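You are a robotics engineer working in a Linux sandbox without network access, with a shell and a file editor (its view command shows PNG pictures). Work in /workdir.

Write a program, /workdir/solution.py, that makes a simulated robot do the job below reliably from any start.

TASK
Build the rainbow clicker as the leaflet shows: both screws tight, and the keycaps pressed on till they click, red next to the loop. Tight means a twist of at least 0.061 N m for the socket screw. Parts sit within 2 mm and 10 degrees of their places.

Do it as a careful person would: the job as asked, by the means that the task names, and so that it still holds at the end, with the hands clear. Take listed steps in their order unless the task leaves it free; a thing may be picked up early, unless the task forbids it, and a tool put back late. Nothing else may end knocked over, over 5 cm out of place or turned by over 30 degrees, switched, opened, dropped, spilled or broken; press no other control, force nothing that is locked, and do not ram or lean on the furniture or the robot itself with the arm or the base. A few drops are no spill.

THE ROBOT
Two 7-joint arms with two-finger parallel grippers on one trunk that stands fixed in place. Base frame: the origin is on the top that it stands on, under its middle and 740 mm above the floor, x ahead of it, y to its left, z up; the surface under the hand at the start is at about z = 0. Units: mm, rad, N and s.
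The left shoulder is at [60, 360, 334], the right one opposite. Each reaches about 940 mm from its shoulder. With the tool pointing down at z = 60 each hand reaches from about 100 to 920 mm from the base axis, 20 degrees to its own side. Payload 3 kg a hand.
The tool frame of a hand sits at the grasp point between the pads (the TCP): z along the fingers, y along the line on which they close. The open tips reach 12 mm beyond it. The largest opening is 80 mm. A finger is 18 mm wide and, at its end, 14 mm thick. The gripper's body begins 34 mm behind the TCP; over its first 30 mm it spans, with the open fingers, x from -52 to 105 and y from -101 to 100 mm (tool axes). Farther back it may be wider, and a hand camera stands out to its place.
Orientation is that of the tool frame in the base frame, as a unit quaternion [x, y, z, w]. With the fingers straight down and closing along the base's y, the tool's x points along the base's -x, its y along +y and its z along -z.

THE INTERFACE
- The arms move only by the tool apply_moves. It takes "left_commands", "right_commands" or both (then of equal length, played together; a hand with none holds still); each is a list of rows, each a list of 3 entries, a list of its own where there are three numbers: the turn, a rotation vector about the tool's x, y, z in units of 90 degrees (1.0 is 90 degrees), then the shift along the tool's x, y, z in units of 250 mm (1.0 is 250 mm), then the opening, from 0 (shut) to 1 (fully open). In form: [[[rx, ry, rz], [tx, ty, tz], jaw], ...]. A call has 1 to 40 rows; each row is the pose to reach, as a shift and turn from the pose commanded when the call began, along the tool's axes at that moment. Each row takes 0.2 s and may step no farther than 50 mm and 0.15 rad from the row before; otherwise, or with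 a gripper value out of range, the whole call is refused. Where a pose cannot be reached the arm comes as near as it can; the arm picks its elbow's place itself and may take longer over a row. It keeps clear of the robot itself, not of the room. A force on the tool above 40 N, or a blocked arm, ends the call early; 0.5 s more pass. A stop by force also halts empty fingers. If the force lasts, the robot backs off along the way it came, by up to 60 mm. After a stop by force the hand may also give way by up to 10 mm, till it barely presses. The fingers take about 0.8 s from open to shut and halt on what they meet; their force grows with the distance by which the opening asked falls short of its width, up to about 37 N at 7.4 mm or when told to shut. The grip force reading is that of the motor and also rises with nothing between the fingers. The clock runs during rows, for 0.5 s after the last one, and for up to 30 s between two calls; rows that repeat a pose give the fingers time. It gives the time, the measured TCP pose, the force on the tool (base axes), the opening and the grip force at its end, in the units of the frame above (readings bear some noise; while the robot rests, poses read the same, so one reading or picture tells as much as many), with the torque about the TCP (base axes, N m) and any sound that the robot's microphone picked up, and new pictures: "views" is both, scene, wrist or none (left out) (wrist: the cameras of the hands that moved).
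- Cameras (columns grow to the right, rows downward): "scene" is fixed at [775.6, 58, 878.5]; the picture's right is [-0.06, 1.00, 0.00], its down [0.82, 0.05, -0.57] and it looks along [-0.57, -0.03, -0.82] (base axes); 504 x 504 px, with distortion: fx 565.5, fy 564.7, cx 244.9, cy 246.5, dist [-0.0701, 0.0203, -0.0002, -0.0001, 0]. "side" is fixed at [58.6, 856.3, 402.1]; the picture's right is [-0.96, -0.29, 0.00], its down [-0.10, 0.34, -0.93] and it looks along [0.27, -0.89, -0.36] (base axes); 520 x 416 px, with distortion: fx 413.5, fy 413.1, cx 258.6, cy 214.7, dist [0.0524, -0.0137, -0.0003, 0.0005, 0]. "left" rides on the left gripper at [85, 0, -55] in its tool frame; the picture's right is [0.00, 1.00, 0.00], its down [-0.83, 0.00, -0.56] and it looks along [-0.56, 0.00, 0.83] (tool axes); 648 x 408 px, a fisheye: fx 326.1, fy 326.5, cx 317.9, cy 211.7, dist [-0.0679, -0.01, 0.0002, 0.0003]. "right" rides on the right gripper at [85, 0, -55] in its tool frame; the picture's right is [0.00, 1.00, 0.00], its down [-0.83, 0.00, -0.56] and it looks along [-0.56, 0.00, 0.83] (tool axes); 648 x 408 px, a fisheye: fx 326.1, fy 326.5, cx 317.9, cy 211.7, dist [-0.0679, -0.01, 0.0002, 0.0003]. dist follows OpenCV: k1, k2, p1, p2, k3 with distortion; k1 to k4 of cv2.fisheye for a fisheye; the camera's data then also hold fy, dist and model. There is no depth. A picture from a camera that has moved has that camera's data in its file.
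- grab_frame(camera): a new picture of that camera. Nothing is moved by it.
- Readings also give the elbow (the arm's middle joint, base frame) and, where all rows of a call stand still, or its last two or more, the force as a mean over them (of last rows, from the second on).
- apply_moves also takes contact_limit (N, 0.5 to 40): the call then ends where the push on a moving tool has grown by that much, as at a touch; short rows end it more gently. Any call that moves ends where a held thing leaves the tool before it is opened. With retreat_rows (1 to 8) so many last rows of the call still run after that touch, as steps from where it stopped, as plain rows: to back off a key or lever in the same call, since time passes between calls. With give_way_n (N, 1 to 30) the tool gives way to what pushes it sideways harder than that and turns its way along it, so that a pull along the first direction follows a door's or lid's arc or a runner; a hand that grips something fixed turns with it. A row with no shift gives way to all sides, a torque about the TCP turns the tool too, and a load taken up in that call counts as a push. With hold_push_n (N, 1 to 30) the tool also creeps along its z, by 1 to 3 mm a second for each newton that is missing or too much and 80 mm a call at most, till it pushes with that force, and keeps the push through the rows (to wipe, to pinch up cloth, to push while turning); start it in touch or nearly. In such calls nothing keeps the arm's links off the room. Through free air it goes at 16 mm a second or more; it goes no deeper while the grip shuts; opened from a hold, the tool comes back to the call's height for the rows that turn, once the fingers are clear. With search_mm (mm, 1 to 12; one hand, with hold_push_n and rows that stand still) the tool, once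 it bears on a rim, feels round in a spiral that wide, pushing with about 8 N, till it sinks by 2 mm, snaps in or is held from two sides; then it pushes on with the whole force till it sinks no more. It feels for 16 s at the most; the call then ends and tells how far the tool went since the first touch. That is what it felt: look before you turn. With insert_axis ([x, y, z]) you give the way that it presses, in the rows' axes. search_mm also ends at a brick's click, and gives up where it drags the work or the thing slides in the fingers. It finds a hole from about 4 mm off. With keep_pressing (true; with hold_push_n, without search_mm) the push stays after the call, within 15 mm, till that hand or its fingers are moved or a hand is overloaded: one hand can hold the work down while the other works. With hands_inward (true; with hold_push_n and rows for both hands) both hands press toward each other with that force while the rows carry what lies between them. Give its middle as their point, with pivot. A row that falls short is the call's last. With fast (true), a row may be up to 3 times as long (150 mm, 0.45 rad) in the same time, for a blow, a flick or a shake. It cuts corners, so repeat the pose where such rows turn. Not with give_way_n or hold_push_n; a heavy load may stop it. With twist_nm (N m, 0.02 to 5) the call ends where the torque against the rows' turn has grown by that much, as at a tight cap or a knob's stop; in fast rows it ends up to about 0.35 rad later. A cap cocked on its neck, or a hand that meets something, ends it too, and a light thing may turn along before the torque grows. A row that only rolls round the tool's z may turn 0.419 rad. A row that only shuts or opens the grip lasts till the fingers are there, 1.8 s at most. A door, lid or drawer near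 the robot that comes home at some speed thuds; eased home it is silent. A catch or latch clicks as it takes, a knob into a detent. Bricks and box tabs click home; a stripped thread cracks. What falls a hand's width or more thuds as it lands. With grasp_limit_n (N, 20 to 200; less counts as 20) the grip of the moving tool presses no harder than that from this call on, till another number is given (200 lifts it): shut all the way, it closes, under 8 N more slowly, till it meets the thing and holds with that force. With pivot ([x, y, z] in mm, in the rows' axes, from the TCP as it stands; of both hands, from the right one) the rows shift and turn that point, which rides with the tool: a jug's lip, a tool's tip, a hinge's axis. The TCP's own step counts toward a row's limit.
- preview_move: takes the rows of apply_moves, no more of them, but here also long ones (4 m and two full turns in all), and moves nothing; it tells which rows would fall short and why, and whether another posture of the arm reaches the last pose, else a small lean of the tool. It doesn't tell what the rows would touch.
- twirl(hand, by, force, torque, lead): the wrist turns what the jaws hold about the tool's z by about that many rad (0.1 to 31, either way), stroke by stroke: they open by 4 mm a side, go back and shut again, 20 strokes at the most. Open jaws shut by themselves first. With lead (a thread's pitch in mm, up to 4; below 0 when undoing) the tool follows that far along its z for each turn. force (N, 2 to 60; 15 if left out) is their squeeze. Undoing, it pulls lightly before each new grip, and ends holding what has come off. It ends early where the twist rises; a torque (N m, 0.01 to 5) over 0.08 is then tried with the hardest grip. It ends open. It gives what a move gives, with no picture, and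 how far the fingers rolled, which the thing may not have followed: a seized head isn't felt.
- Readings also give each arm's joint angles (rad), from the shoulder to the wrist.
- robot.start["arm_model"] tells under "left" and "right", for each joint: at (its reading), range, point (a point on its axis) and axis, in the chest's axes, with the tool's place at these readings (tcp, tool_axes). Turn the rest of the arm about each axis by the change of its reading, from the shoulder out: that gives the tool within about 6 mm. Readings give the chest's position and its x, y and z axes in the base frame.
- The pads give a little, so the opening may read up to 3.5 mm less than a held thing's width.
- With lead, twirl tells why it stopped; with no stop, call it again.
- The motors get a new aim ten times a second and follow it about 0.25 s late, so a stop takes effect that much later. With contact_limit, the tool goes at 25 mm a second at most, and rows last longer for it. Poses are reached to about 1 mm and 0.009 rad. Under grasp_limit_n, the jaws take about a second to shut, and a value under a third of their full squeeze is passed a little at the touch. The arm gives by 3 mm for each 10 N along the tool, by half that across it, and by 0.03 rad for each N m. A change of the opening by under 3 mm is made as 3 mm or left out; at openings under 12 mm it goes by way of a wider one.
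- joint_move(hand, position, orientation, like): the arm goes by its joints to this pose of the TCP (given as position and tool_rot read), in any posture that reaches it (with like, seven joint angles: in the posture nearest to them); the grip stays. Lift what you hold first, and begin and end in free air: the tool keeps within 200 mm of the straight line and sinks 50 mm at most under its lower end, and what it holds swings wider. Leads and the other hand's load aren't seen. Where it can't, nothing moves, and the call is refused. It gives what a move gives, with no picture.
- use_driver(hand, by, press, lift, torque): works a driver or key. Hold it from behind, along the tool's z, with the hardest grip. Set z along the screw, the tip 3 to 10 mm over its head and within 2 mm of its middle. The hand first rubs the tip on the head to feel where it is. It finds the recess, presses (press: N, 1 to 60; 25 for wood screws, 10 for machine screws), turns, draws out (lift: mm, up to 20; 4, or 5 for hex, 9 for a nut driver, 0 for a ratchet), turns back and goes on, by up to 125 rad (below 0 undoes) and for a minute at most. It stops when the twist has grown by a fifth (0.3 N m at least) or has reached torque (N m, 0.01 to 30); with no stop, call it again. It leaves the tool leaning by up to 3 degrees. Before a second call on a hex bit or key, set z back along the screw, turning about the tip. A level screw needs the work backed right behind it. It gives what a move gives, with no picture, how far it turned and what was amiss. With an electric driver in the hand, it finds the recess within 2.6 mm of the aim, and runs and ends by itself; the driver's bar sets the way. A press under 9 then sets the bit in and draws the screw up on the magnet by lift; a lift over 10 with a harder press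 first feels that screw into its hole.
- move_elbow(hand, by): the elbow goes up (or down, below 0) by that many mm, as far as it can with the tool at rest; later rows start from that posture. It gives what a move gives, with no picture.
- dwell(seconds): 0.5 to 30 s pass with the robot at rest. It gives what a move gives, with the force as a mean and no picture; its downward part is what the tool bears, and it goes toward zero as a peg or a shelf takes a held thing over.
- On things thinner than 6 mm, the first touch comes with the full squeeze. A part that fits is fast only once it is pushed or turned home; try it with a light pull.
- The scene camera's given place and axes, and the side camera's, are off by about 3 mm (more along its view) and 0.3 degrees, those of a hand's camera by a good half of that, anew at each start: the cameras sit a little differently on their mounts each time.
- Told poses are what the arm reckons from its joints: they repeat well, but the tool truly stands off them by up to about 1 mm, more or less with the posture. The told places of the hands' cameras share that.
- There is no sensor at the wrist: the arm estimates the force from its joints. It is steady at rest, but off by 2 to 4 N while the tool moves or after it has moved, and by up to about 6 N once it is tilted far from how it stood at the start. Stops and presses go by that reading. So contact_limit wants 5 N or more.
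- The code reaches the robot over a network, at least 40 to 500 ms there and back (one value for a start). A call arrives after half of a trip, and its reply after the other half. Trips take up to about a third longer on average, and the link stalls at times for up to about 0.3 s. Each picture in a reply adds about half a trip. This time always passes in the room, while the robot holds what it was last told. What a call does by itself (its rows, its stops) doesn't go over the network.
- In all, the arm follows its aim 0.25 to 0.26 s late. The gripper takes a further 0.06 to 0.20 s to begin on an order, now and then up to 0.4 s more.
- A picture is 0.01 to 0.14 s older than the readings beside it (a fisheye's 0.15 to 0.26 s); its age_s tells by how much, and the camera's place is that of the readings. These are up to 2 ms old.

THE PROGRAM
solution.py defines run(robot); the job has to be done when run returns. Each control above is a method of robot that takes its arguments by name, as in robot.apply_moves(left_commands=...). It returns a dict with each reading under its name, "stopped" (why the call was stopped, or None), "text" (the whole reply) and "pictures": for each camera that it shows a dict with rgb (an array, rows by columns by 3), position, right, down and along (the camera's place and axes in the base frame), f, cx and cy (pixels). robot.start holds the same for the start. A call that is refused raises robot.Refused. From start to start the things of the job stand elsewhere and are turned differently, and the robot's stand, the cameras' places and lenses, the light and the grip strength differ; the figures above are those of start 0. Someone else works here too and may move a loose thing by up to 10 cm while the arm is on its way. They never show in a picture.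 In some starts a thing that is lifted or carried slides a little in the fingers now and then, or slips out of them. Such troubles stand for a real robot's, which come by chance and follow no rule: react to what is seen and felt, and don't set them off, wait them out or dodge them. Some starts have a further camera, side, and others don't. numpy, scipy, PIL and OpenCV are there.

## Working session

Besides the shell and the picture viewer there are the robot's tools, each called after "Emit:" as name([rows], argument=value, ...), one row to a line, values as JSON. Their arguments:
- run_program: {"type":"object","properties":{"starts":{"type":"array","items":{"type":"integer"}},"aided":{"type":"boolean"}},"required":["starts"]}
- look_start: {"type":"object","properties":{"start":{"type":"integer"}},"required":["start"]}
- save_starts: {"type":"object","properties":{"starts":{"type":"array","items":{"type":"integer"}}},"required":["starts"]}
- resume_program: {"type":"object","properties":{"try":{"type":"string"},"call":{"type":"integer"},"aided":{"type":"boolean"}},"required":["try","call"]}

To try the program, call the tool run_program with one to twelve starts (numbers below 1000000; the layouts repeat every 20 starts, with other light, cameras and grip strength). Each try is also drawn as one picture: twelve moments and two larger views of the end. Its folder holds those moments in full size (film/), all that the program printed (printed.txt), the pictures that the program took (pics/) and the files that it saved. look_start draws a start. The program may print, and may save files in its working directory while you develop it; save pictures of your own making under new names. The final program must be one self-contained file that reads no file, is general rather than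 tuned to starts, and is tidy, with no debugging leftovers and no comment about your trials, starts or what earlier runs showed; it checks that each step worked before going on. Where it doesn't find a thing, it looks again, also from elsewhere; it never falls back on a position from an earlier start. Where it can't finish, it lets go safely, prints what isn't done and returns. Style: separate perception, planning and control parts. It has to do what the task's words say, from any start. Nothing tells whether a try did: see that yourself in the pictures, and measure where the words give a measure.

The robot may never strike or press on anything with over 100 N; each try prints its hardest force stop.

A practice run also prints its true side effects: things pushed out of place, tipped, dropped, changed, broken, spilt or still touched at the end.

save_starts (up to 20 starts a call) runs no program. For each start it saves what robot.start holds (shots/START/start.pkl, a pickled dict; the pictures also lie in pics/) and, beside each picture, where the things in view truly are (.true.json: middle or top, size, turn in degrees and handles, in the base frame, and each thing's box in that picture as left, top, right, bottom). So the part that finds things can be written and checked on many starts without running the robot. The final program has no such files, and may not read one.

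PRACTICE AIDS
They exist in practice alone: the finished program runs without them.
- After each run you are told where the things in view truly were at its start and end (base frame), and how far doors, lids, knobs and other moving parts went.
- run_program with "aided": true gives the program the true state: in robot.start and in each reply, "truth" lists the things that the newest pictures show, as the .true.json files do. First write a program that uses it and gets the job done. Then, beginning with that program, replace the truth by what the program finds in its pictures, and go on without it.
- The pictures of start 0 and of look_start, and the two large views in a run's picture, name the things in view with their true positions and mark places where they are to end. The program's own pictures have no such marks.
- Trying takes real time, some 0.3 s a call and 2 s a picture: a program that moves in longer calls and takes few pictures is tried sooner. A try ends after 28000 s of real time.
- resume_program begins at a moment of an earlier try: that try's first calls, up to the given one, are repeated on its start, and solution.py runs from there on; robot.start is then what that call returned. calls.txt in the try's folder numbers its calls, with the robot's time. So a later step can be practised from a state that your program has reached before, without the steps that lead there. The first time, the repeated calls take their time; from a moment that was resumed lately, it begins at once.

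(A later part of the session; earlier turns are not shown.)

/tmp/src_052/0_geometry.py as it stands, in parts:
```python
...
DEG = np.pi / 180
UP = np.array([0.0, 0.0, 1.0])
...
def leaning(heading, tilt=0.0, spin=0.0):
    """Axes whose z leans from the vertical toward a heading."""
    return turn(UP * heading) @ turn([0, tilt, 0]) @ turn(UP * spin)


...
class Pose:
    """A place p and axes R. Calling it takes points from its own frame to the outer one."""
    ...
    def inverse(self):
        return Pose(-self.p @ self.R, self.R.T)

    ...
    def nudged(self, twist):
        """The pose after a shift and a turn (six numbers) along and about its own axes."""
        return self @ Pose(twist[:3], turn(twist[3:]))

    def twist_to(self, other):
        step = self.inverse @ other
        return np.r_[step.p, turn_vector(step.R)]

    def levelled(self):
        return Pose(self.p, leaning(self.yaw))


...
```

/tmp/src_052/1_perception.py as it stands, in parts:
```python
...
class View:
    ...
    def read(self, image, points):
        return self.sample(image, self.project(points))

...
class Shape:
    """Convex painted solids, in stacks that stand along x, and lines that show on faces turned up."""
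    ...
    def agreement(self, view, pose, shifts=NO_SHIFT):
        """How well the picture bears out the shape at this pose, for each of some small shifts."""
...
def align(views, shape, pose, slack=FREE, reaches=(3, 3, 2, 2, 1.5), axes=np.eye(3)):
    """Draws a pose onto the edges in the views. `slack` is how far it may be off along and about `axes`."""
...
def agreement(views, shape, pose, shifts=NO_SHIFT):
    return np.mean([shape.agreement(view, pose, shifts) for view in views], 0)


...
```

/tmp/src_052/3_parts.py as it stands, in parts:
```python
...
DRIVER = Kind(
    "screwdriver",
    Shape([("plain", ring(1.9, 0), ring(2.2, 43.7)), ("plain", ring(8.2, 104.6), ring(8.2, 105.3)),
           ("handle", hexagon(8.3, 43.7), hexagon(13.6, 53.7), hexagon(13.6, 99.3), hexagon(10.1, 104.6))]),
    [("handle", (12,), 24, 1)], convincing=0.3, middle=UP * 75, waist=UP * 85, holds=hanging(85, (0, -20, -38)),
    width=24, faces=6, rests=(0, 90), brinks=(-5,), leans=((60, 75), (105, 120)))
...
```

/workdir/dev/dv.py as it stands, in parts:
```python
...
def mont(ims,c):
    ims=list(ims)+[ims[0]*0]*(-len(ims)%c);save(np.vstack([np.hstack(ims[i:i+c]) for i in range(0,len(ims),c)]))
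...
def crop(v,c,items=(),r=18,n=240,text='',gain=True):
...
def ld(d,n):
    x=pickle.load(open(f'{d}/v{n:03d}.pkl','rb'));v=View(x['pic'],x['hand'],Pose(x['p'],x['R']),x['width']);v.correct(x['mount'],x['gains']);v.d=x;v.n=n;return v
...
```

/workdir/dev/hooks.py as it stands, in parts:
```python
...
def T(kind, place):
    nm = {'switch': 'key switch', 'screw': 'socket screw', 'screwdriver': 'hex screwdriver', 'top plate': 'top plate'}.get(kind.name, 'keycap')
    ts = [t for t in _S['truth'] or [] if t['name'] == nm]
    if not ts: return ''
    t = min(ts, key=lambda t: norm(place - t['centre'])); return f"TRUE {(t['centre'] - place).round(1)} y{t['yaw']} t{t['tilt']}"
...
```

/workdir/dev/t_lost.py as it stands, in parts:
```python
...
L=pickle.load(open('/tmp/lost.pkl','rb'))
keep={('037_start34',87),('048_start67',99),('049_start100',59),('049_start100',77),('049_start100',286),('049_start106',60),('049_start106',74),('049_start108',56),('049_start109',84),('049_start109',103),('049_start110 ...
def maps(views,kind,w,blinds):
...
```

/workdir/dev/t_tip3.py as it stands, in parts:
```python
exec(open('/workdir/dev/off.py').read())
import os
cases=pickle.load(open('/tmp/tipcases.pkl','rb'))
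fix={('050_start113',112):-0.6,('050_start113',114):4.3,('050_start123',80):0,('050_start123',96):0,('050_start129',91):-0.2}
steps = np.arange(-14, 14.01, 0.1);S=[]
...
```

```bash
cd /workdir && cat dev/dv.py; sed -n 186,355p src/1_perception.py
```

```text
import glob,pickle,sys,time
exec(compile(''.join(open(f).read() for f in sorted(glob.glob('/workdir/src/*.py'))),'sol','exec'))
np.set_printoptions(precision=2,suppress=True,linewidth=170)
def old(f):
    d=pickle.load(open(f,'rb'));v=View(d['pic'],d['hand'],Pose(d['p'],d['R']),d['width']);v.d=d;return v
def save(im,f='/workdir/pics/a.png'): im=np.clip(im,0,255).astype(np.uint8);cv2.imwrite(f,np.ascontiguousarray(im[...,::-1]) if im.ndim==3 else im)
def mont(ims,c):
    ims=list(ims)+[ims[0]*0]*(-len(ims)%c);save(np.vstack([np.hstack(ims[i:i+c]) for i in range(0,len(ims),c)]))
def drawbox(im,v,b,col=(255,0,0)):
    P=b.points()
    for i in range(8):
        for k in (1,2,4):
            if not i&k: cv2.polylines(im,[np.int32(v.project(np.linspace(P[i],P[i|k],12)))],False,col)
def crop(v,c,items=(),r=18,n=240,text='',gain=True):
    uv=v.project(c);h=r*v.scale(c);k=n/(2*h);M=np.float32([[k,0,n/2-k*uv[0]],[0,k,n/2-k*uv[1]]])
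    im=cv2.warpAffine(v.rgb,M,(n,n),flags=cv2.INTER_CUBIC)
    if gain: im=im*min(3,200/np.percentile(im,97))
    im=np.clip(im,0,255).astype(np.uint8)
    for sh,p in items:
        for _,_,px,_ in sh.lines(v,p,sh.hulls(v,p)):
            for q in px: cv2.circle(im,tuple(np.int32(np.round((q-uv)*k+n/2))),1,(255,0,255),-1)
    cv2.putText(im,text,(2,12),0,.42,(255,255,0));return im
def ld(d,n):
    x=pickle.load(open(f'{d}/v{n:03d}.pkl','rb'));v=View(x['pic'],x['hand'],Pose(x['p'],x['R']),x['width']);v.correct(x['mount'],x['gains']);v.d=x;v.n=n;return v
def wld(d,n):
    x=ld(d,n).d;kit=Pose(*x['kit']);cal={}
    for f in sorted(glob.glob(d+'/v*.pkl'))[::-1]:
        y=pickle.load(open(f,'rb'));cal.setdefault(y['hand'],(y['mount'],y['gains']))
        if len(cal)==2:break
    V=[ld(d,k) for k in range(2*len(SURVEY))]
    for v in V:v.correct(*cal[v.hand])
    return World(kit,find_leaflet(V,kit),find_cloths(V,kit)),V
MID={'switch':9.3,'screw':8.5}
    return np.int32(np.round(np.arctan2(normals[:, 1], normals[:, 0]) / np.pi * EDGE_DIRECTIONS)) % EDGE_DIRECTIONS


class Shape:
    """Convex painted solids, in stacks that stand along x, and lines that show on faces turned up."""

    def __init__(self, solids=(), marks=(), pitch=1.5):
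        self.solids = [(paint, np.vstack(loops)) for paint, *loops in solids]
        self.marks = [np.vstack(x) for x in zip(*(walk(loop, pitch) for loop in marks))]
        self.pitch = pitch

    def hulls(self, view, pose):
        """Each solid's paint, outline in its own frame and outline in pixels, nearest first."""
        eye = pose.inverse(view.camera.p)

        def remoteness(solid):
            low, high = solid[1].min(0), solid[1].max(0)
            aside = np.inf if high[0] - low[0] > 50 else abs(round((low[0] + high[0]) / 2) - eye[0])
            return aside, max(low[2] - eye[2], eye[2] - high[2])

        hulls = []
        for paint, corners in sorted(self.solids, key=remoteness):
            pixels = view.project(pose(corners))
            order = cv2.convexHull(np.float32(pixels), returnPoints=False)[:, 0]
            hulls.append((paint, corners[order], pixels[order]))
        return hulls

    def lines(self, view, pose, hulls):
        """The lines that show: paint within, own points, pixels and outward normals of each."""
        found = [(paint, *walk(loop, self.pitch), hulls[:index] + [h for h in hulls[index + 1:] if h[0] == paint])
                 for index, (paint, loop, _) in enumerate(hulls)]
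        if self.marks and pose.inverse(view.camera.p)[2] > self.marks[0][:, 2].max():
            found.append((None, *self.marks, [h for h in hulls if h[1][:, 2].max() > self.marks[0][0, 2] + 0.3]))
        for paint, points, directions, nearer in found:
            pixels = view.project(pose(points))
            for _, _, hull in nearer:
                shown = depth_inside(hull, pixels) < 0.1
                points, directions, pixels = points[shown], directions[shown], pixels[shown]
            if len(points):
                along = unit(view.project(pose(points + 0.1 * directions)) - pixels)
                yield paint, points, pixels, np.c_[along[:, 1], -along[:, 0]]

    def agreement(self, view, pose, shifts=NO_SHIFT):
        """How well the picture bears out the shape at this pose, for each of some small shifts."""
        height, width = view.clear.shape
        moves = np.int32(np.round(view.project(pose.p + shifts) - view.project(pose.p))) @ [1, width]

        def total(image, pixels, layer=0):
            index = np.int32(np.round(pixels)) @ [1, width] + layer * height * width
            return image.ravel().take(index[:, None] + moves, mode="clip").sum(0, dtype=float)

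        hulls = self.hulls(view, pose)
        edge = length = fill = area = 0
        for _, _, pixels, normals in self.lines(view, pose, hulls):
            edge += total(view.edges, pixels, edge_layers(normals))
            length += 0.7 * total(view.clear, pixels) + 0.3 * len(pixels)
        if hulls:
            every = np.vstack([hull for _, _, hull in hulls])
            step = self.pitch * view.scale(pose.p)
            grid = lattice(*[np.arange(low, high, step) for low, high in zip(every.min(0), every.max(0))])
            for paint, _, hull in hulls:
                within = depth_inside(hull, grid) > 0
                fill += total(view.paint(paint), grid[within]) - 0.6 * total(view.clear, grid[within])
                area += within.sum()
                grid = grid[~within]
        return edge / (length + 1e-9) + fill / (area + 1e-9)

    def misfit(self, view, pose, reach):
        """Finds the picture's edges within `reach` pixels of the shape's lines.

        Gives the matched points, the pixels that each moves per mm along the base's axes, the
        pixels that it has to move, and how many points were in sight.
        """
        steps = np.arange(-reach - 2, reach + 2.01, 0.5)
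        terms, in_sight = [], 0
        for paint, points, pixels, normals in self.lines(view, pose, self.hulls(view, pose)):
            scan = pixels[:, None] + normals[:, None] * steps[:, None]
            aside = (normals[:, ::-1] * [1, -1])[:, None]
            colour = sum(view.sample(view.smooth, scan + k * aside) for k in (-1, 0, 1)) / 3
            slope = norm(colour[:, 4:-2] - colour[:, 2:-4], axis=2) / (colour.mean((1, 2))[:, None] + 25)
            before, here, after = slope[:, :-2], slope[:, 1:-1], slope[:, 2:]
            merit = np.sqrt(here) * (here >= before) * (here >= after) * (here > 0.045)
            merit *= np.exp(-0.5 * (steps[4:-4] / reach) ** 2)
            if paint in PAINTS:
                sure = view.sample(view.paint(paint), scan)
                merit *= ramp(sure[:, :-8] - sure[:, 8:], 0.1, 0.7)
            elif paint == "black":
                merit *= colour[:, 5:-3].sum(2) > colour[:, 3:-5].sum(2)
            best = np.arange(len(points)), merit.argmax(1)
            peak = (before[best] - after[best]) / (before[best] - 2 * here[best] + after[best] - 1e-9)
            offset = steps[4:-4][best[1]] + 0.25 * np.clip(peak, -1, 1)
            shown = view.sample(view.clear, scan[:, 1:-1]).all(1)
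            in_sight += shown.sum()
            world = pose(points)
            gain = ((view.project(world[:, None] + 0.1 * np.eye(3)) - pixels[:, None]) * normals[:, None]).sum(2)
            terms.append(np.c_[world, gain * 10, offset][shown & (merit[best] > 0)])
        terms = np.vstack(terms + [np.zeros((0, 7))])
        return terms[:, :3], terms[:, 3:6], terms[:, 6], in_sight


def twist_gains(frame, points, gains):
    """How edge points move in a picture when a frame that carries them is nudged."""
    return np.c_[gains @ frame.R, cross(points - frame.p, gains) @ frame.R]


def robust_weights(offsets, reach):
    return 1 / (1 + (offsets / max(0.5, reach / 3)) ** 2)


# How far a pose may be drawn along and about the base's axes.
FREE = (3, 3, 3, 0.3, 0.3, 0.3)
LEVEL = (3, 3, 0.01, 1e-4, 1e-4, 0.3)


def align(views, shape, pose, slack=FREE, reaches=(3, 3, 2, 2, 1.5), axes=np.eye(3)):
    """Draws a pose onto the edges in the views. `slack` is how far it may be off along and about `axes`."""
    stiffness, moved = np.diag(1 / np.square(slack)), np.zeros(6)
    for reach in reaches:
        frame = Pose(pose.p, axes)
        matrix, pull = stiffness.copy(), -stiffness @ moved
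        for view in views:
            points, gains, offsets, _ = shape.misfit(view, pose, reach)
            rows = twist_gains(frame, points, gains)
            weighted = rows.T * robust_weights(offsets, reach)
            matrix += weighted @ rows
            pull += weighted @ offsets
        twist = np.linalg.solve(matrix, pull)
        pose, moved = frame.nudged(twist) @ frame.inverse @ pose, moved + twist
    return pose


def edge_share(views, shape, pose):
    """The share of the shape's lines in sight that lie on an edge of the picture."""
    misfits = [shape.misfit(view, pose, 2) for view in views]
    return sum((np.abs(m[2]) < 1).sum() for m in misfits) / max(8, sum(m[3] for m in misfits))


def agreement(views, shape, pose, shifts=NO_SHIFT):
    return np.mean([shape.agreement(view, pose, shifts) for view in views], 0)


def search(views, shape, poses, shifts, keep=1):
    """The best few of the poses, each moved by the shift that suits it best."""
    ranked = []
    for pose in poses:
        scores = agreement(views, shape, pose, shifts)
        ranked.append((scores.max(), pose.shifted(shifts[scores.argmax()])))
    return [pose for _, pose in sorted(ranked, key=lambda entry: -entry[0])[:keep]]


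def sweep(views, shape, pose, span=12.0):
    """Slides a level shape by up to `span`, and turns it a little, to where its lines lie best on edges."""
    for step, count in ((1.5, int(span / 1.5)), (0.5, 3)):
        across = step * np.arange(-count, count + 1)
        trials = lattice(across, across, step / 100 * np.arange(-4, 5))
        merits = -1e-3 * norm(trials, axis=1)
        for view in views:
            lines = list(shape.lines(view, pose, shape.hulls(view, pose)))
            points, normals = (np.vstack([line[k] for line in lines]) for k in (1, 3))
            size = 1 + 2 * int(step * view.scale(pose(points)).max() / 2 + 0.3)
            edges = np.array([cv2.dilate(layer, np.ones((size, size))) for layer in np.float32(view.edges)]) * view.clear
            for batch in np.array_split(np.arange(len(trials)), len(trials) // 1000 + 1):
                moved = points + trials[batch, None] * [1, 1, 0] + trials[batch, None, 2:] * cross(UP, points)
                pixels = np.clip(np.int32(np.round(view.project(pose(moved)))), 0, np.array(edges.shape[:0:-1]) - 1)
                merits[batch] += edges[edge_layers(normals), pixels[..., 1], pixels[..., 0]] @ view.scale(pose(points))
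        x, y, angle = trials[merits.argmax()]
        pose = pose.nudged([x, y, 0, 0, 0, angle])
    return pose
```

```bash
cd /workdir && cat > /tmp/a.py <<'E'
exec(open('dev/off.py').read())
C=[('047_start73',102),('049_start102',122),('049_start103',102),('049_start114',138),('049_start115',152),('049_start73',303),('050_start113',126),('050_start113',129),('050_start121',128),('050_start121',144),('050_start123',135),('050_start124',98),('052_start153',139),('052_start153',140),('050_start113',127),('049_start108',111)]
ims=[]
for d,n in C:
    v=ld('runs/'+d,n); e=v.tool@Pose(*v.d['held'][1:]); t=[t for t in v.d['truth'] if t['name']=='hex screwdriver'][0]
    L=v.tool.levelled().R
    def rep(p): return f"c{((np.array(t['centre'])-p(UP*52.6))@L).round(1)} tip{((p.p-e.p)@L).round(1)} t{p.tilt/DEG:.1f} sp{e.twist_to(p)[5]/DEG:.0f} s{agreement([v],DRIVER.shape,p)[0]:.2f}"
    print(d,n,'tilt',t['tilt'],round(v.d['width'],1),'exp',rep(e))
    out=[]
    for sl,spins in((0.01,(0,30)),(0.2,(0,20,-20))):
        fits=[align([v],DRIVER.shape,e@Pose(R=leaning(s*DEG)),(8,1,8,0.01,0.1,sl),(12,10,8,6,4,3,2,2),L) for s in spins]
        p=max(fits,key=lambda f:agreement([v],DRIVER.shape,f)[0]); print('     ',sl,rep(p)); out.append(p)
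    if n in(126,139,138,135): ims+=[crop(v,e(UP*75),[(DRIVER.shape,p)],r=32,n=330,text=f'{d} {n}') for p in [e]+out]
mont(ims,3)
E
python /tmp/a.py
```

```text
047_start73 102 tilt 1 25.6 exp c[-1.1  0.5 -0.4] tip[0. 0. 0.] t0.1 sp0 s0.50
      0.01 c[0.1 0.1 0.9] tip[-1.8 -0.2 -1.2] t1.1 sp30 s0.80
      0.2 c[-0.1  0.2  0.8] tip[-1.5 -0.4 -1.2] t1.0 sp30 s0.81
049_start102 122 tilt 1 25.7 exp c[ 0.6 -0.9 -3.4] tip[0. 0. 0.] t0.2 sp0 s0.32
      0.01 c[-0.1 -1.  -0. ] tip[ 0.9  0.  -3.4] t0.5 sp30 s0.90
      0.2 c[ 0.2 -0.8 -0.1] tip[ 0.4 -0.2 -3.3] t0.3 sp-30 s0.89
049_start103 102 tilt 1 25.6 exp c[ 0.3 -0.7 -4.1] tip[0. 0. 0.] t0.4 sp0 s0.36
      0.01 c[-0.4  0.1  0.2] tip[ 0.8 -2.1 -4.2] t1.3 sp30 s0.82
      0.2 c[-0.4  0.2  0.2] tip[ 0.7 -2.2 -4.2] t1.4 sp29 s0.82
049_start114 138 tilt 0 25.6 exp c[-0.1 -0.7 -1.1] tip[0. 0. 0.] t0.3 sp0 s0.42
      0.01 c[-0.8 -0.7 -0.4] tip[ 1.  -0.1 -0.8] t0.4 sp30 s0.75
      0.2 c[-0.8 -0.7 -0.4] tip[ 0.9 -0.1 -0.8] t0.4 sp31 s0.75
049_start115 152 tilt 1 25.6 exp c[-0.1  0.1 -2.9] tip[0. 0. 0.] t0.1 sp0 s0.33
      0.01 c[-0.4  0.   0.5] tip[-0.3  0.1 -3.4] t0.7 sp30 s0.74
      0.2 c[-0.4 -0.   0.5] tip[-0.3  0.1 -3.4] t0.8 sp-30 s0.73
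049_start73 303 tilt 1 22.6 exp c[-0.2  0.8 -0.4] tip[0. 0. 0.] t0.3 sp0 s0.65
      0.01 c[0.6 0.2 0.8] tip[-1.4  0.5 -1.2] t1.0 sp1 s0.79
      0.2 c[0.6 0.3 0.8] tip[-1.4  0.3 -1.2] t1.0 sp5 s0.82
050_start113 126 tilt 3 25.6 exp c[-0.8  0.3 -1. ] tip[0. 0. 0.] t0.4 sp0 s0.24
      0.01 c[-5.6  0.3  3.5] tip[ 7.2 -0.  -4.5] t2.3 sp30 s0.38
      0.2 c[-1.1  0.1  1.9] tip[-1.2  0.3 -2.9] t1.9 sp-31 s0.51
050_start113 129 tilt 1 25.6 exp c[ 0.4  0.9 -0.8] tip[0. 0. 0.] t0.2 sp0 s0.23
      0.01 c[0.1 0.3 0.2] tip[ 0.3  0.6 -0.9] t0.3 sp30 s0.49
      0.2 c[-0.   0.4  0.4] tip[ 0.5  0.4 -1.1] t0.4 sp-32 s0.50
050_start121 128 tilt 0 25.7 exp c[ 0.9  0.4 -1.1] tip[0. 0. 0.] t0.2 sp0 s0.46
      0.01 c[ 0.5  0.  -0.1] tip[-0.1  0.3 -1. ] t0.8 sp30 s0.72
      0.2 c[ 0.4 -0.  -0.1] tip[-0.1  0.4 -1. ] t0.8 sp-30 s0.72
050_start121 144 tilt 1 25.7 exp c[ 0.9 -0.2 -1.9] tip[0. 0. 0.] t0.0 sp0 s0.39
      0.01 c[0.3 0.1 0.1] tip[ 1.6  0.  -1.9] t1.1 sp30 s0.80
      0.2 c[0.2 0.1 0.1] tip[ 1.7 -0.1 -1.9] t1.1 sp-30 s0.79
050_start123 135 tilt 0 25.5 exp c[-0.1 -0.1 -1.9] tip[0. 0. 0.] t0.1 sp0 s0.37
      0.01 c[-0.1 -0.2 -0.4] tip[-0.1  0.3 -1.5] t0.2 sp30 s0.79
      0.2 c[-0.2 -0.2 -0.3] tip[ 0.   0.3 -1.6] t0.2 sp-29 s0.80
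050_start124 98 tilt 0 25.7 exp c[-0.4  0.4 -1.2] tip[0. 0. 0.] t0.5 sp0 s0.34
      0.01 c[-0.9  0.2 -0.4] tip[ 0.6  0.1 -0.8] t0.4 sp30 s0.75
      0.2 c[-0.9  0.2 -0.4] tip[ 0.6 -0.  -0.8] t0.4 sp-31 s0.75
052_start153 139 tilt 1 25.8 exp c[ 0.3  1.2 -0.7] tip[0. 0. 0.] t0.4 sp0 s0.46
      0.01 c[-3.1  1.1 -0.4] tip[ 7.2  0.  -0.2] t3.8 sp30 s0.67
      0.2 c[-2.1  0.8 -1.1] tip[5.6 0.8 0.5] t3.1 sp30 s0.67
052_start153 140 tilt 6 25.8 exp c[-2.8 -0.1 -0.2] tip[0. 0. 0.] t0.2 sp0 s0.29
      0.01 c[-3.9 -0.4  0.5] tip[ 0.3  0.5 -0.7] t0.8 sp30 s0.70
      0.2 c[-3.9 -0.4  0.6] tip[ 0.3  0.6 -0.8] t0.8 sp30 s0.69
050_start113 127 tilt 8 25.6 exp c[-3.9  0.9 -0.9] tip[0. 0. 0.] t0.2 sp0 s0.17
      0.01 c[-4.3  0.8  3.1] tip[-3.6 -0.1 -3.8] t4.2 sp30 s0.57
      0.2 c[-4.2  0.9  3. ] tip[-3.9 -0.2 -3.7] t4.3 sp30 s0.58
049_start108 111 tilt 0 23.4 exp c[-3.9 -0.3 -9.1] tip[0. 0. 0.] t0.2 sp0 s0.64
      0.01 c[-3.5  0.1 -8.8] tip[ 0.1 -0.4 -0.3] t0.7 sp-0 s0.66
      0.2 c[ -5.1  -0.1 -10.2] tip[ 1.  -0.4  1.1] t0.3 sp15 s0.63
```

View /workdir/pics/a.png

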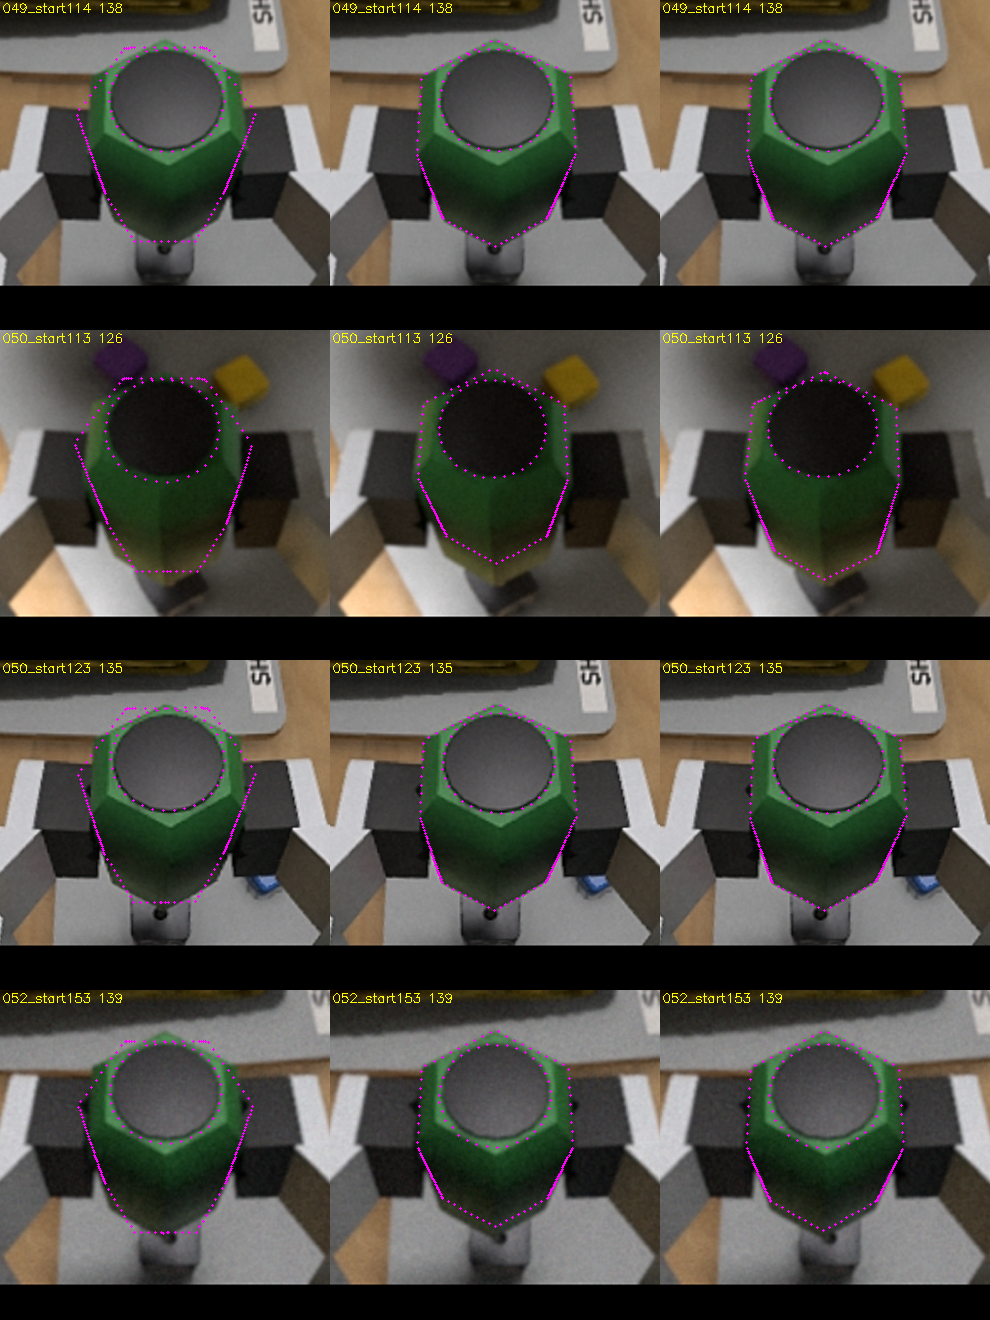

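```bash
cd /workdir && sed -n 1,145p src/1_perception.py | sed -n '1,16p;88,145p' && cat > /tmp/a.py <<'E'
exec(open('dev/off.py').read())
C=[('047_start73',102),('049_start102',122),('049_start103',102),('049_start114',138),('049_start115',152),('049_start73',303),('050_start113',126),('050_start113',129),('050_start121',128),('050_start121',144),('050_start123',135),('050_start124',98),('052_start153',139),('052_start153',140),('050_start113',127),('050_start113',128),('050_start123',129),('049_start108',111),('049_start73',101),('047_start73',110)]
BARE=Shape([("plain",c) for _,c in DRIVER.shape.solids])
ims=[]
for d,n in C:
    v=ld('runs/'+d,n); e=v.tool@Pose(*v.d['held'][1:]); t=[t for t in v.d['truth'] if t['name']=='hex screwdriver'][0]
    L=v.tool.levelled().R
    def rep(p): return f"c{((np.array(t['centre'])-p(UP*52.6))@L).round(1)} tip{((p.p-e.p)@L).round(1)} t{p.tilt/DEG:.1f} sp{e.twist_to(p)[5]/DEG:.0f} s{agreement([v],DRIVER.shape,p)[0]:.2f} b{agreement([v],BARE,p)[0]:.2f}"
    print(d,n,'tilt',t['tilt'],round(v.d['width'],1),'exp',rep(e))
    out=[]
    fits=[align([v],DRIVER.shape,e@Pose(R=leaning(s*DEG)),(8,1,8,0.01,0.1,0.01),(12,10,8,6,4,3,2,2),L) for s in (0,30)]
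    p=max(fits,key=lambda f:agreement([v],DRIVER.shape,f)[0]); print('     old ',rep(p)); out.append(p)
    piv=Pose(p(UP*100),L)
    fits=[align([v],BARE,piv.nudged([0,0,0,0,a,0])@piv.inverse@p,(8,1,8,0.01,0.1,0.01),(3,3,2,2),L) for a in np.arange(-0.15,0.16,0.05)]
    p=max(fits,key=lambda f:agreement([v],BARE,f)[0]); print('     bare',rep(p)); out.append(p)
    if n in(126,139,140,127,128,111): ims+=[crop(v,e(UP*75),[(DRIVER.shape,p)],r=32,n=300,text=f'{d} {n}') for p in out]
mont(ims,4)
E
python /tmp/a.py
```

```text
# ======================================================================================
# Perception: pictures
# ======================================================================================

CAP_COLOURS = ("red", "orange", "yellow", "green", "blue", "purple")
# Lowest and highest hue (degrees) and least saturation of each paint under white light.
PAINTS = {
    "red": (-20, 7, 0.3), "orange": (9, 24, 0.45), "yellow": (40, 66, 0.32),
    "green": (100, 148, 0.25), "blue": (200, 240, 0.3), "purple": (252, 305, 0.22),
    "teal": (158, 187, 0.25), "stem": (194, 226, 0.33), "wood": (24, 40, 0.24), "handle": (72, 150, 0.3),
}
LOOKALIKES = (("stem", "blue"), ("green", "handle"))
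EDGE_DIRECTIONS = 8
NO_SHIFT = np.zeros((1, 3))



    @property
    def rgb(self):
        return np.float32(self.picture["rgb"] * self.gains)

    @cached_property
    def smooth(self):
        return cv2.GaussianBlur(self.rgb, (0, 0), 0.8)

    def glitter(self):
        """How surely each pixel lies in fine detail that is more than grain and runs more than one way."""
        light = cv2.GaussianBlur(self.smooth, (0, 0), 2)
        detail = (self.smooth - light) / (light.mean(2, keepdims=True) + 25)
        dx, dy = cv2.Sobel(detail, -1, 1, 0) / 8, cv2.Sobel(detail, -1, 0, 1) / 8
        xx, yy, xy = (cv2.GaussianBlur((a * b).sum(2), (0, 0), 2) for a, b in ((dx, dx), (dy, dy), (dx, dy)))
        weakest = np.sqrt(np.maximum(0, 0.47 * (xx + yy) - np.hypot((xx - yy) / 2, xy)))
        grain = np.median(weakest[self.clear > 0]) + 0.001
        return ramp(weakest, 1.1 * grain, 2.8 * grain)

    def tint(self, name):
        """How surely each pixel shows a paint, from 0 to 1."""
        hue, saturation, value = cv2.split(cv2.cvtColor(self.smooth, cv2.COLOR_RGB2HSV))
        if name == "black":
            backdrop = cv2.medianBlur(np.uint8(np.minimum(value, 254)), 81)
            return ramp(value / (backdrop + 1), 0.62, 0.38) * ramp(saturation, 0.6, 0.4)
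        if name == "plain":
            return ramp(saturation, 0.42, 0.22)
        if name == "grey":
            return self.tint("plain") * (1 - self.paint("black"))
        if name == "steel":
            return 0.35 + 0.45 * self.glitter()
        low, high, least = PAINTS[name]
        if name == "orange":  # it looks yellower where the red channel is burnt out
            high = high + 7 * (self.picture["rgb"][..., 0] > 248)
        beyond = np.abs(wrap(hue - (low + high) / 2, 360)) - (high - low) / 2
        return ramp(beyond, 2, -2) * ramp(saturation, least - 0.07, least + 0.07) * ramp(saturation * value, 5, 11)

    def paint(self, name):
        """The tint of the clear pixels, kept for the next time."""
        if name not in self.maps:
            self.maps[name] = np.float32(self.tint(name) * self.clear)
        return self.maps[name]

    @cached_property
    def edges(self):
        """For each direction across an edge, how surely each pixel lies on such an edge."""
        light = cv2.GaussianBlur(self.smooth.mean(2), (0, 0), 4) + 25
        dx, dy = (cv2.Sobel(self.smooth, -1, *order) / 8 / light[..., None] for order in ((1, 0), (0, 1)))
        angles = np.arange(EDGE_DIRECTIONS) * np.pi / EDGE_DIRECTIONS
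        slope = np.array([norm(dx * np.float32(np.cos(a)) + dy * np.float32(np.sin(a)), axis=2) for a in angles])
        along = np.roll(slope, EDGE_DIRECTIONS // 2, 0)
        return np.float16((slope - along) / (slope + along + 0.07) * self.clear)


# ======================================================================================
# Perception: shapes and how they are fitted to pictures
# ======================================================================================

047_start73 102 tilt 1 25.6 exp c[-1.1  0.5 -0.4] tip[0. 0. 0.] t0.1 sp0 s0.50 b-0.10
     old  c[0.1 0.1 0.9] tip[-1.8 -0.2 -1.2] t1.1 sp30 s0.80 b0.24
     bare c[-0.2  0.4  0.6] tip[-1.6 -0.4 -0.9] t1.1 sp30 s0.79 b0.25
049_start102 122 tilt 1 25.7 exp c[ 0.6 -0.9 -3.4] tip[0. 0. 0.] t0.2 sp0 s0.32 b-0.03
     old  c[-0.1 -1.  -0. ] tip[ 0.9  0.  -3.4] t0.5 sp30 s0.90 b0.56
     bare c[ 0.1 -0.8  0.1] tip[ 0.4 -0.2 -3.5] t0.3 sp30 s0.90 b0.56
049_start103 102 tilt 1 25.6 exp c[ 0.3 -0.7 -4.1] tip[0. 0. 0.] t0.4 sp0 s0.36 b-0.19
     old  c[-0.4  0.1  0.2] tip[ 0.8 -2.1 -4.2] t1.3 sp30 s0.82 b0.18
     bare c[-0.3  0.4  0.1] tip[ 0.6 -2.5 -4.1] t1.5 sp30 s0.83 b0.19
049_start114 138 tilt 0 25.6 exp c[-0.1 -0.7 -1.1] tip[0. 0. 0.] t0.3 sp0 s0.42 b0.03
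     old  c[-0.8 -0.7 -0.4] tip[ 1.  -0.1 -0.8] t0.4 sp30 s0.75 b0.46
     bare c[-0.3 -0.4 -0.6] tip[-0.1 -0.5 -0.6] t0.4 sp30 s0.74 b0.48
049_start115 152 tilt 1 25.6 exp c[-0.1  0.1 -2.9] tip[0. 0. 0.] t0.1 sp0 s0.33 b-0.14
     old  c[-0.4  0.   0.5] tip[-0.3  0.1 -3.4] t0.7 sp30 s0.74 b0.16
     bare c[-0.4  0.1  0.3] tip[-0.1  0.3 -3.2] t0.6 sp30 s0.71 b0.15
049_start73 303 tilt 1 22.6 exp c[-0.2  0.8 -0.4] tip[0. 0. 0.] t0.3 sp0 s0.65 b0.08
     old  c[0.6 0.2 0.8] tip[-1.4  0.5 -1.2] t1.0 sp1 s0.79 b0.21
     bare c[0.6 0.  1.2] tip[-1.4  0.6 -1.6] t1.0 sp2 s0.81 b0.23
050_start113 126 tilt 3 25.6 exp c[-0.8  0.3 -1. ] tip[0. 0. 0.] t0.4 sp0 s0.24 b-0.18
     old  c[-5.6  0.3  3.5] tip[ 7.2 -0.  -4.5] t2.3 sp30 s0.38 b-0.17
     bare c[0.7 0.2 1.4] tip[-4.9 -0.  -2.3] t4.0 sp30 s0.50 b0.11
050_start113 129 tilt 1 25.6 exp c[ 0.4  0.9 -0.8] tip[0. 0. 0.] t0.2 sp0 s0.23 b-0.23
     old  c[0.1 0.3 0.2] tip[ 0.3  0.6 -0.9] t0.3 sp30 s0.49 b0.07
     bare c[-0.1  0.2  0.6] tip[ 0.6  0.6 -1.3] t0.3 sp29 s0.49 b0.07
050_start121 128 tilt 0 25.7 exp c[ 0.9  0.4 -1.1] tip[0. 0. 0.] t0.2 sp0 s0.46 b-0.07
     old  c[ 0.5  0.  -0.1] tip[-0.1  0.3 -1. ] t0.8 sp30 s0.72 b0.21
     bare c[ 0.5  0.1 -0.3] tip[ 0.1  0.4 -0.9] t0.6 sp30 s0.71 b0.21
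050_start121 144 tilt 1 25.7 exp c[ 0.9 -0.2 -1.9] tip[0. 0. 0.] t0.0 sp0 s0.39 b-0.15
     old  c[0.3 0.1 0.1] tip[ 1.6  0.  -1.9] t1.1 sp30 s0.80 b0.27
     bare c[ 0.2  0.  -0.1] tip[ 1.6 -0.2 -1.8] t1.0 sp30 s0.78 b0.27
050_start123 135 tilt 0 25.5 exp c[-0.1 -0.1 -1.9] tip[0. 0. 0.] t0.1 sp0 s0.37 b0.04
     old  c[-0.1 -0.2 -0.4] tip[-0.1  0.3 -1.5] t0.2 sp30 s0.79 b0.52
     bare c[-0.1 -0.2 -0.1] tip[-0.5  0.3 -1.8] t0.5 sp30 s0.77 b0.52
050_start124 98 tilt 0 25.7 exp c[-0.4  0.4 -1.2] tip[0. 0. 0.] t0.5 sp0 s0.34 b-0.01
     old  c[-0.9  0.2 -0.4] tip[ 0.6  0.1 -0.8] t0.4 sp30 s0.75 b0.45
     bare c[-0.8  0.3 -0.7] tip[ 0.6 -0.1 -0.5] t0.3 sp30 s0.75 b0.45
052_start153 139 tilt 1 25.8 exp c[ 0.3  1.2 -0.7] tip[0. 0. 0.] t0.4 sp0 s0.46 b0.13
     old  c[-3.1  1.1 -0.4] tip[ 7.2  0.  -0.2] t3.8 sp30 s0.67 b0.34
     bare c[-0.3  0.6  0.8] tip[ 0.1  1.  -1.5] t1.1 sp30 s0.74 b0.49
052_start153 140 tilt 6 25.8 exp c[-2.8 -0.1 -0.2] tip[0. 0. 0.] t0.2 sp0 s0.29 b-0.04
     old  c[-3.9 -0.4  0.5] tip[ 0.3  0.5 -0.7] t0.8 sp30 s0.70 b0.24
     bare c[-0.2 -0.1  1. ] tip[-8.5  0.1 -0.9] t6.3 sp30 s0.77 b0.41
050_start113 127 tilt 8 25.6 exp c[-3.9  0.9 -0.9] tip[0. 0. 0.] t0.2 sp0 s0.17 b-0.13
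     old  c[-4.3  0.8  3.1] tip[-3.6 -0.1 -3.8] t4.2 sp30 s0.57 b0.03
     bare c[0.4 0.7 1. ] tip[-12.4   0.1  -1.3] t8.7 sp29 s0.65 b0.20
050_start113 128 tilt 6 25.6 exp c[-2.7  0.3 -0.6] tip[0. 0. 0.] t0.2 sp0 s0.23 b-0.11
     old  c[0.4 0.1 0.9] tip[-9.   0.1 -1.2] t6.3 sp30 s0.58 b0.17
     bare c[0.4 0.  1.2] tip[-9.2  0.1 -1.5] t6.6 sp29 s0.59 b0.17
050_start123 129 tilt 17 26.3 exp c[-12.3   3.1  -0.3] tip[0. 0. 0.] t0.1 sp0 s0.31 b-0.36
     old  c[-5.6  2.2  2.5] tip[-18.2   2.9  -1.5] t12.9 sp-0 s0.63 b-0.15
     bare c[-4.5  1.3  0.7] tip[-17.    3.8  -0.1] t10.4 sp-0 s0.57 b-0.11
049_start108 111 tilt 0 23.4 exp c[-3.9 -0.3 -9.1] tip[0. 0. 0.] t0.2 sp0 s0.64 b0.15
     old  c[-3.5  0.1 -8.8] tip[ 0.1 -0.4 -0.3] t0.7 sp-0 s0.66 b0.17
     bare c[-3.5  0.  -8.6] tip[ 0.  -0.4 -0.4] t0.7 sp-0 s0.66 b0.17
049_start73 101 tilt 3 23.4 exp c[-2.7 -0.1  1.1] tip[0. 0. 0.] t0.3 sp0 s0.42 b-0.18
     old  c[-2.5  0.5 -4.2] tip[ 7.  -0.7  5.8] t8.0 sp-0 s0.54 b-0.14
     bare c[-1.1  0.3 -4.7] tip[-0.9 -0.8  5.8] t1.2 sp-0 s0.61 b-0.04
047_start73 110 tilt 7 23.4 exp c[ 0.7  0.8 -0.2] tip[0. 0. 0.] t0.3 sp0 s0.50 b-0.19
     old  c[-1.5  0.8 -4.1] tip[1.5 0.3 3.9] t0.6 sp-0 s0.65 b-0.05
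     bare c[-0.3  0.8 -4.1] tip[-2.7  0.3  3.9] t3.7 sp-0 s0.68 b-0.02
```

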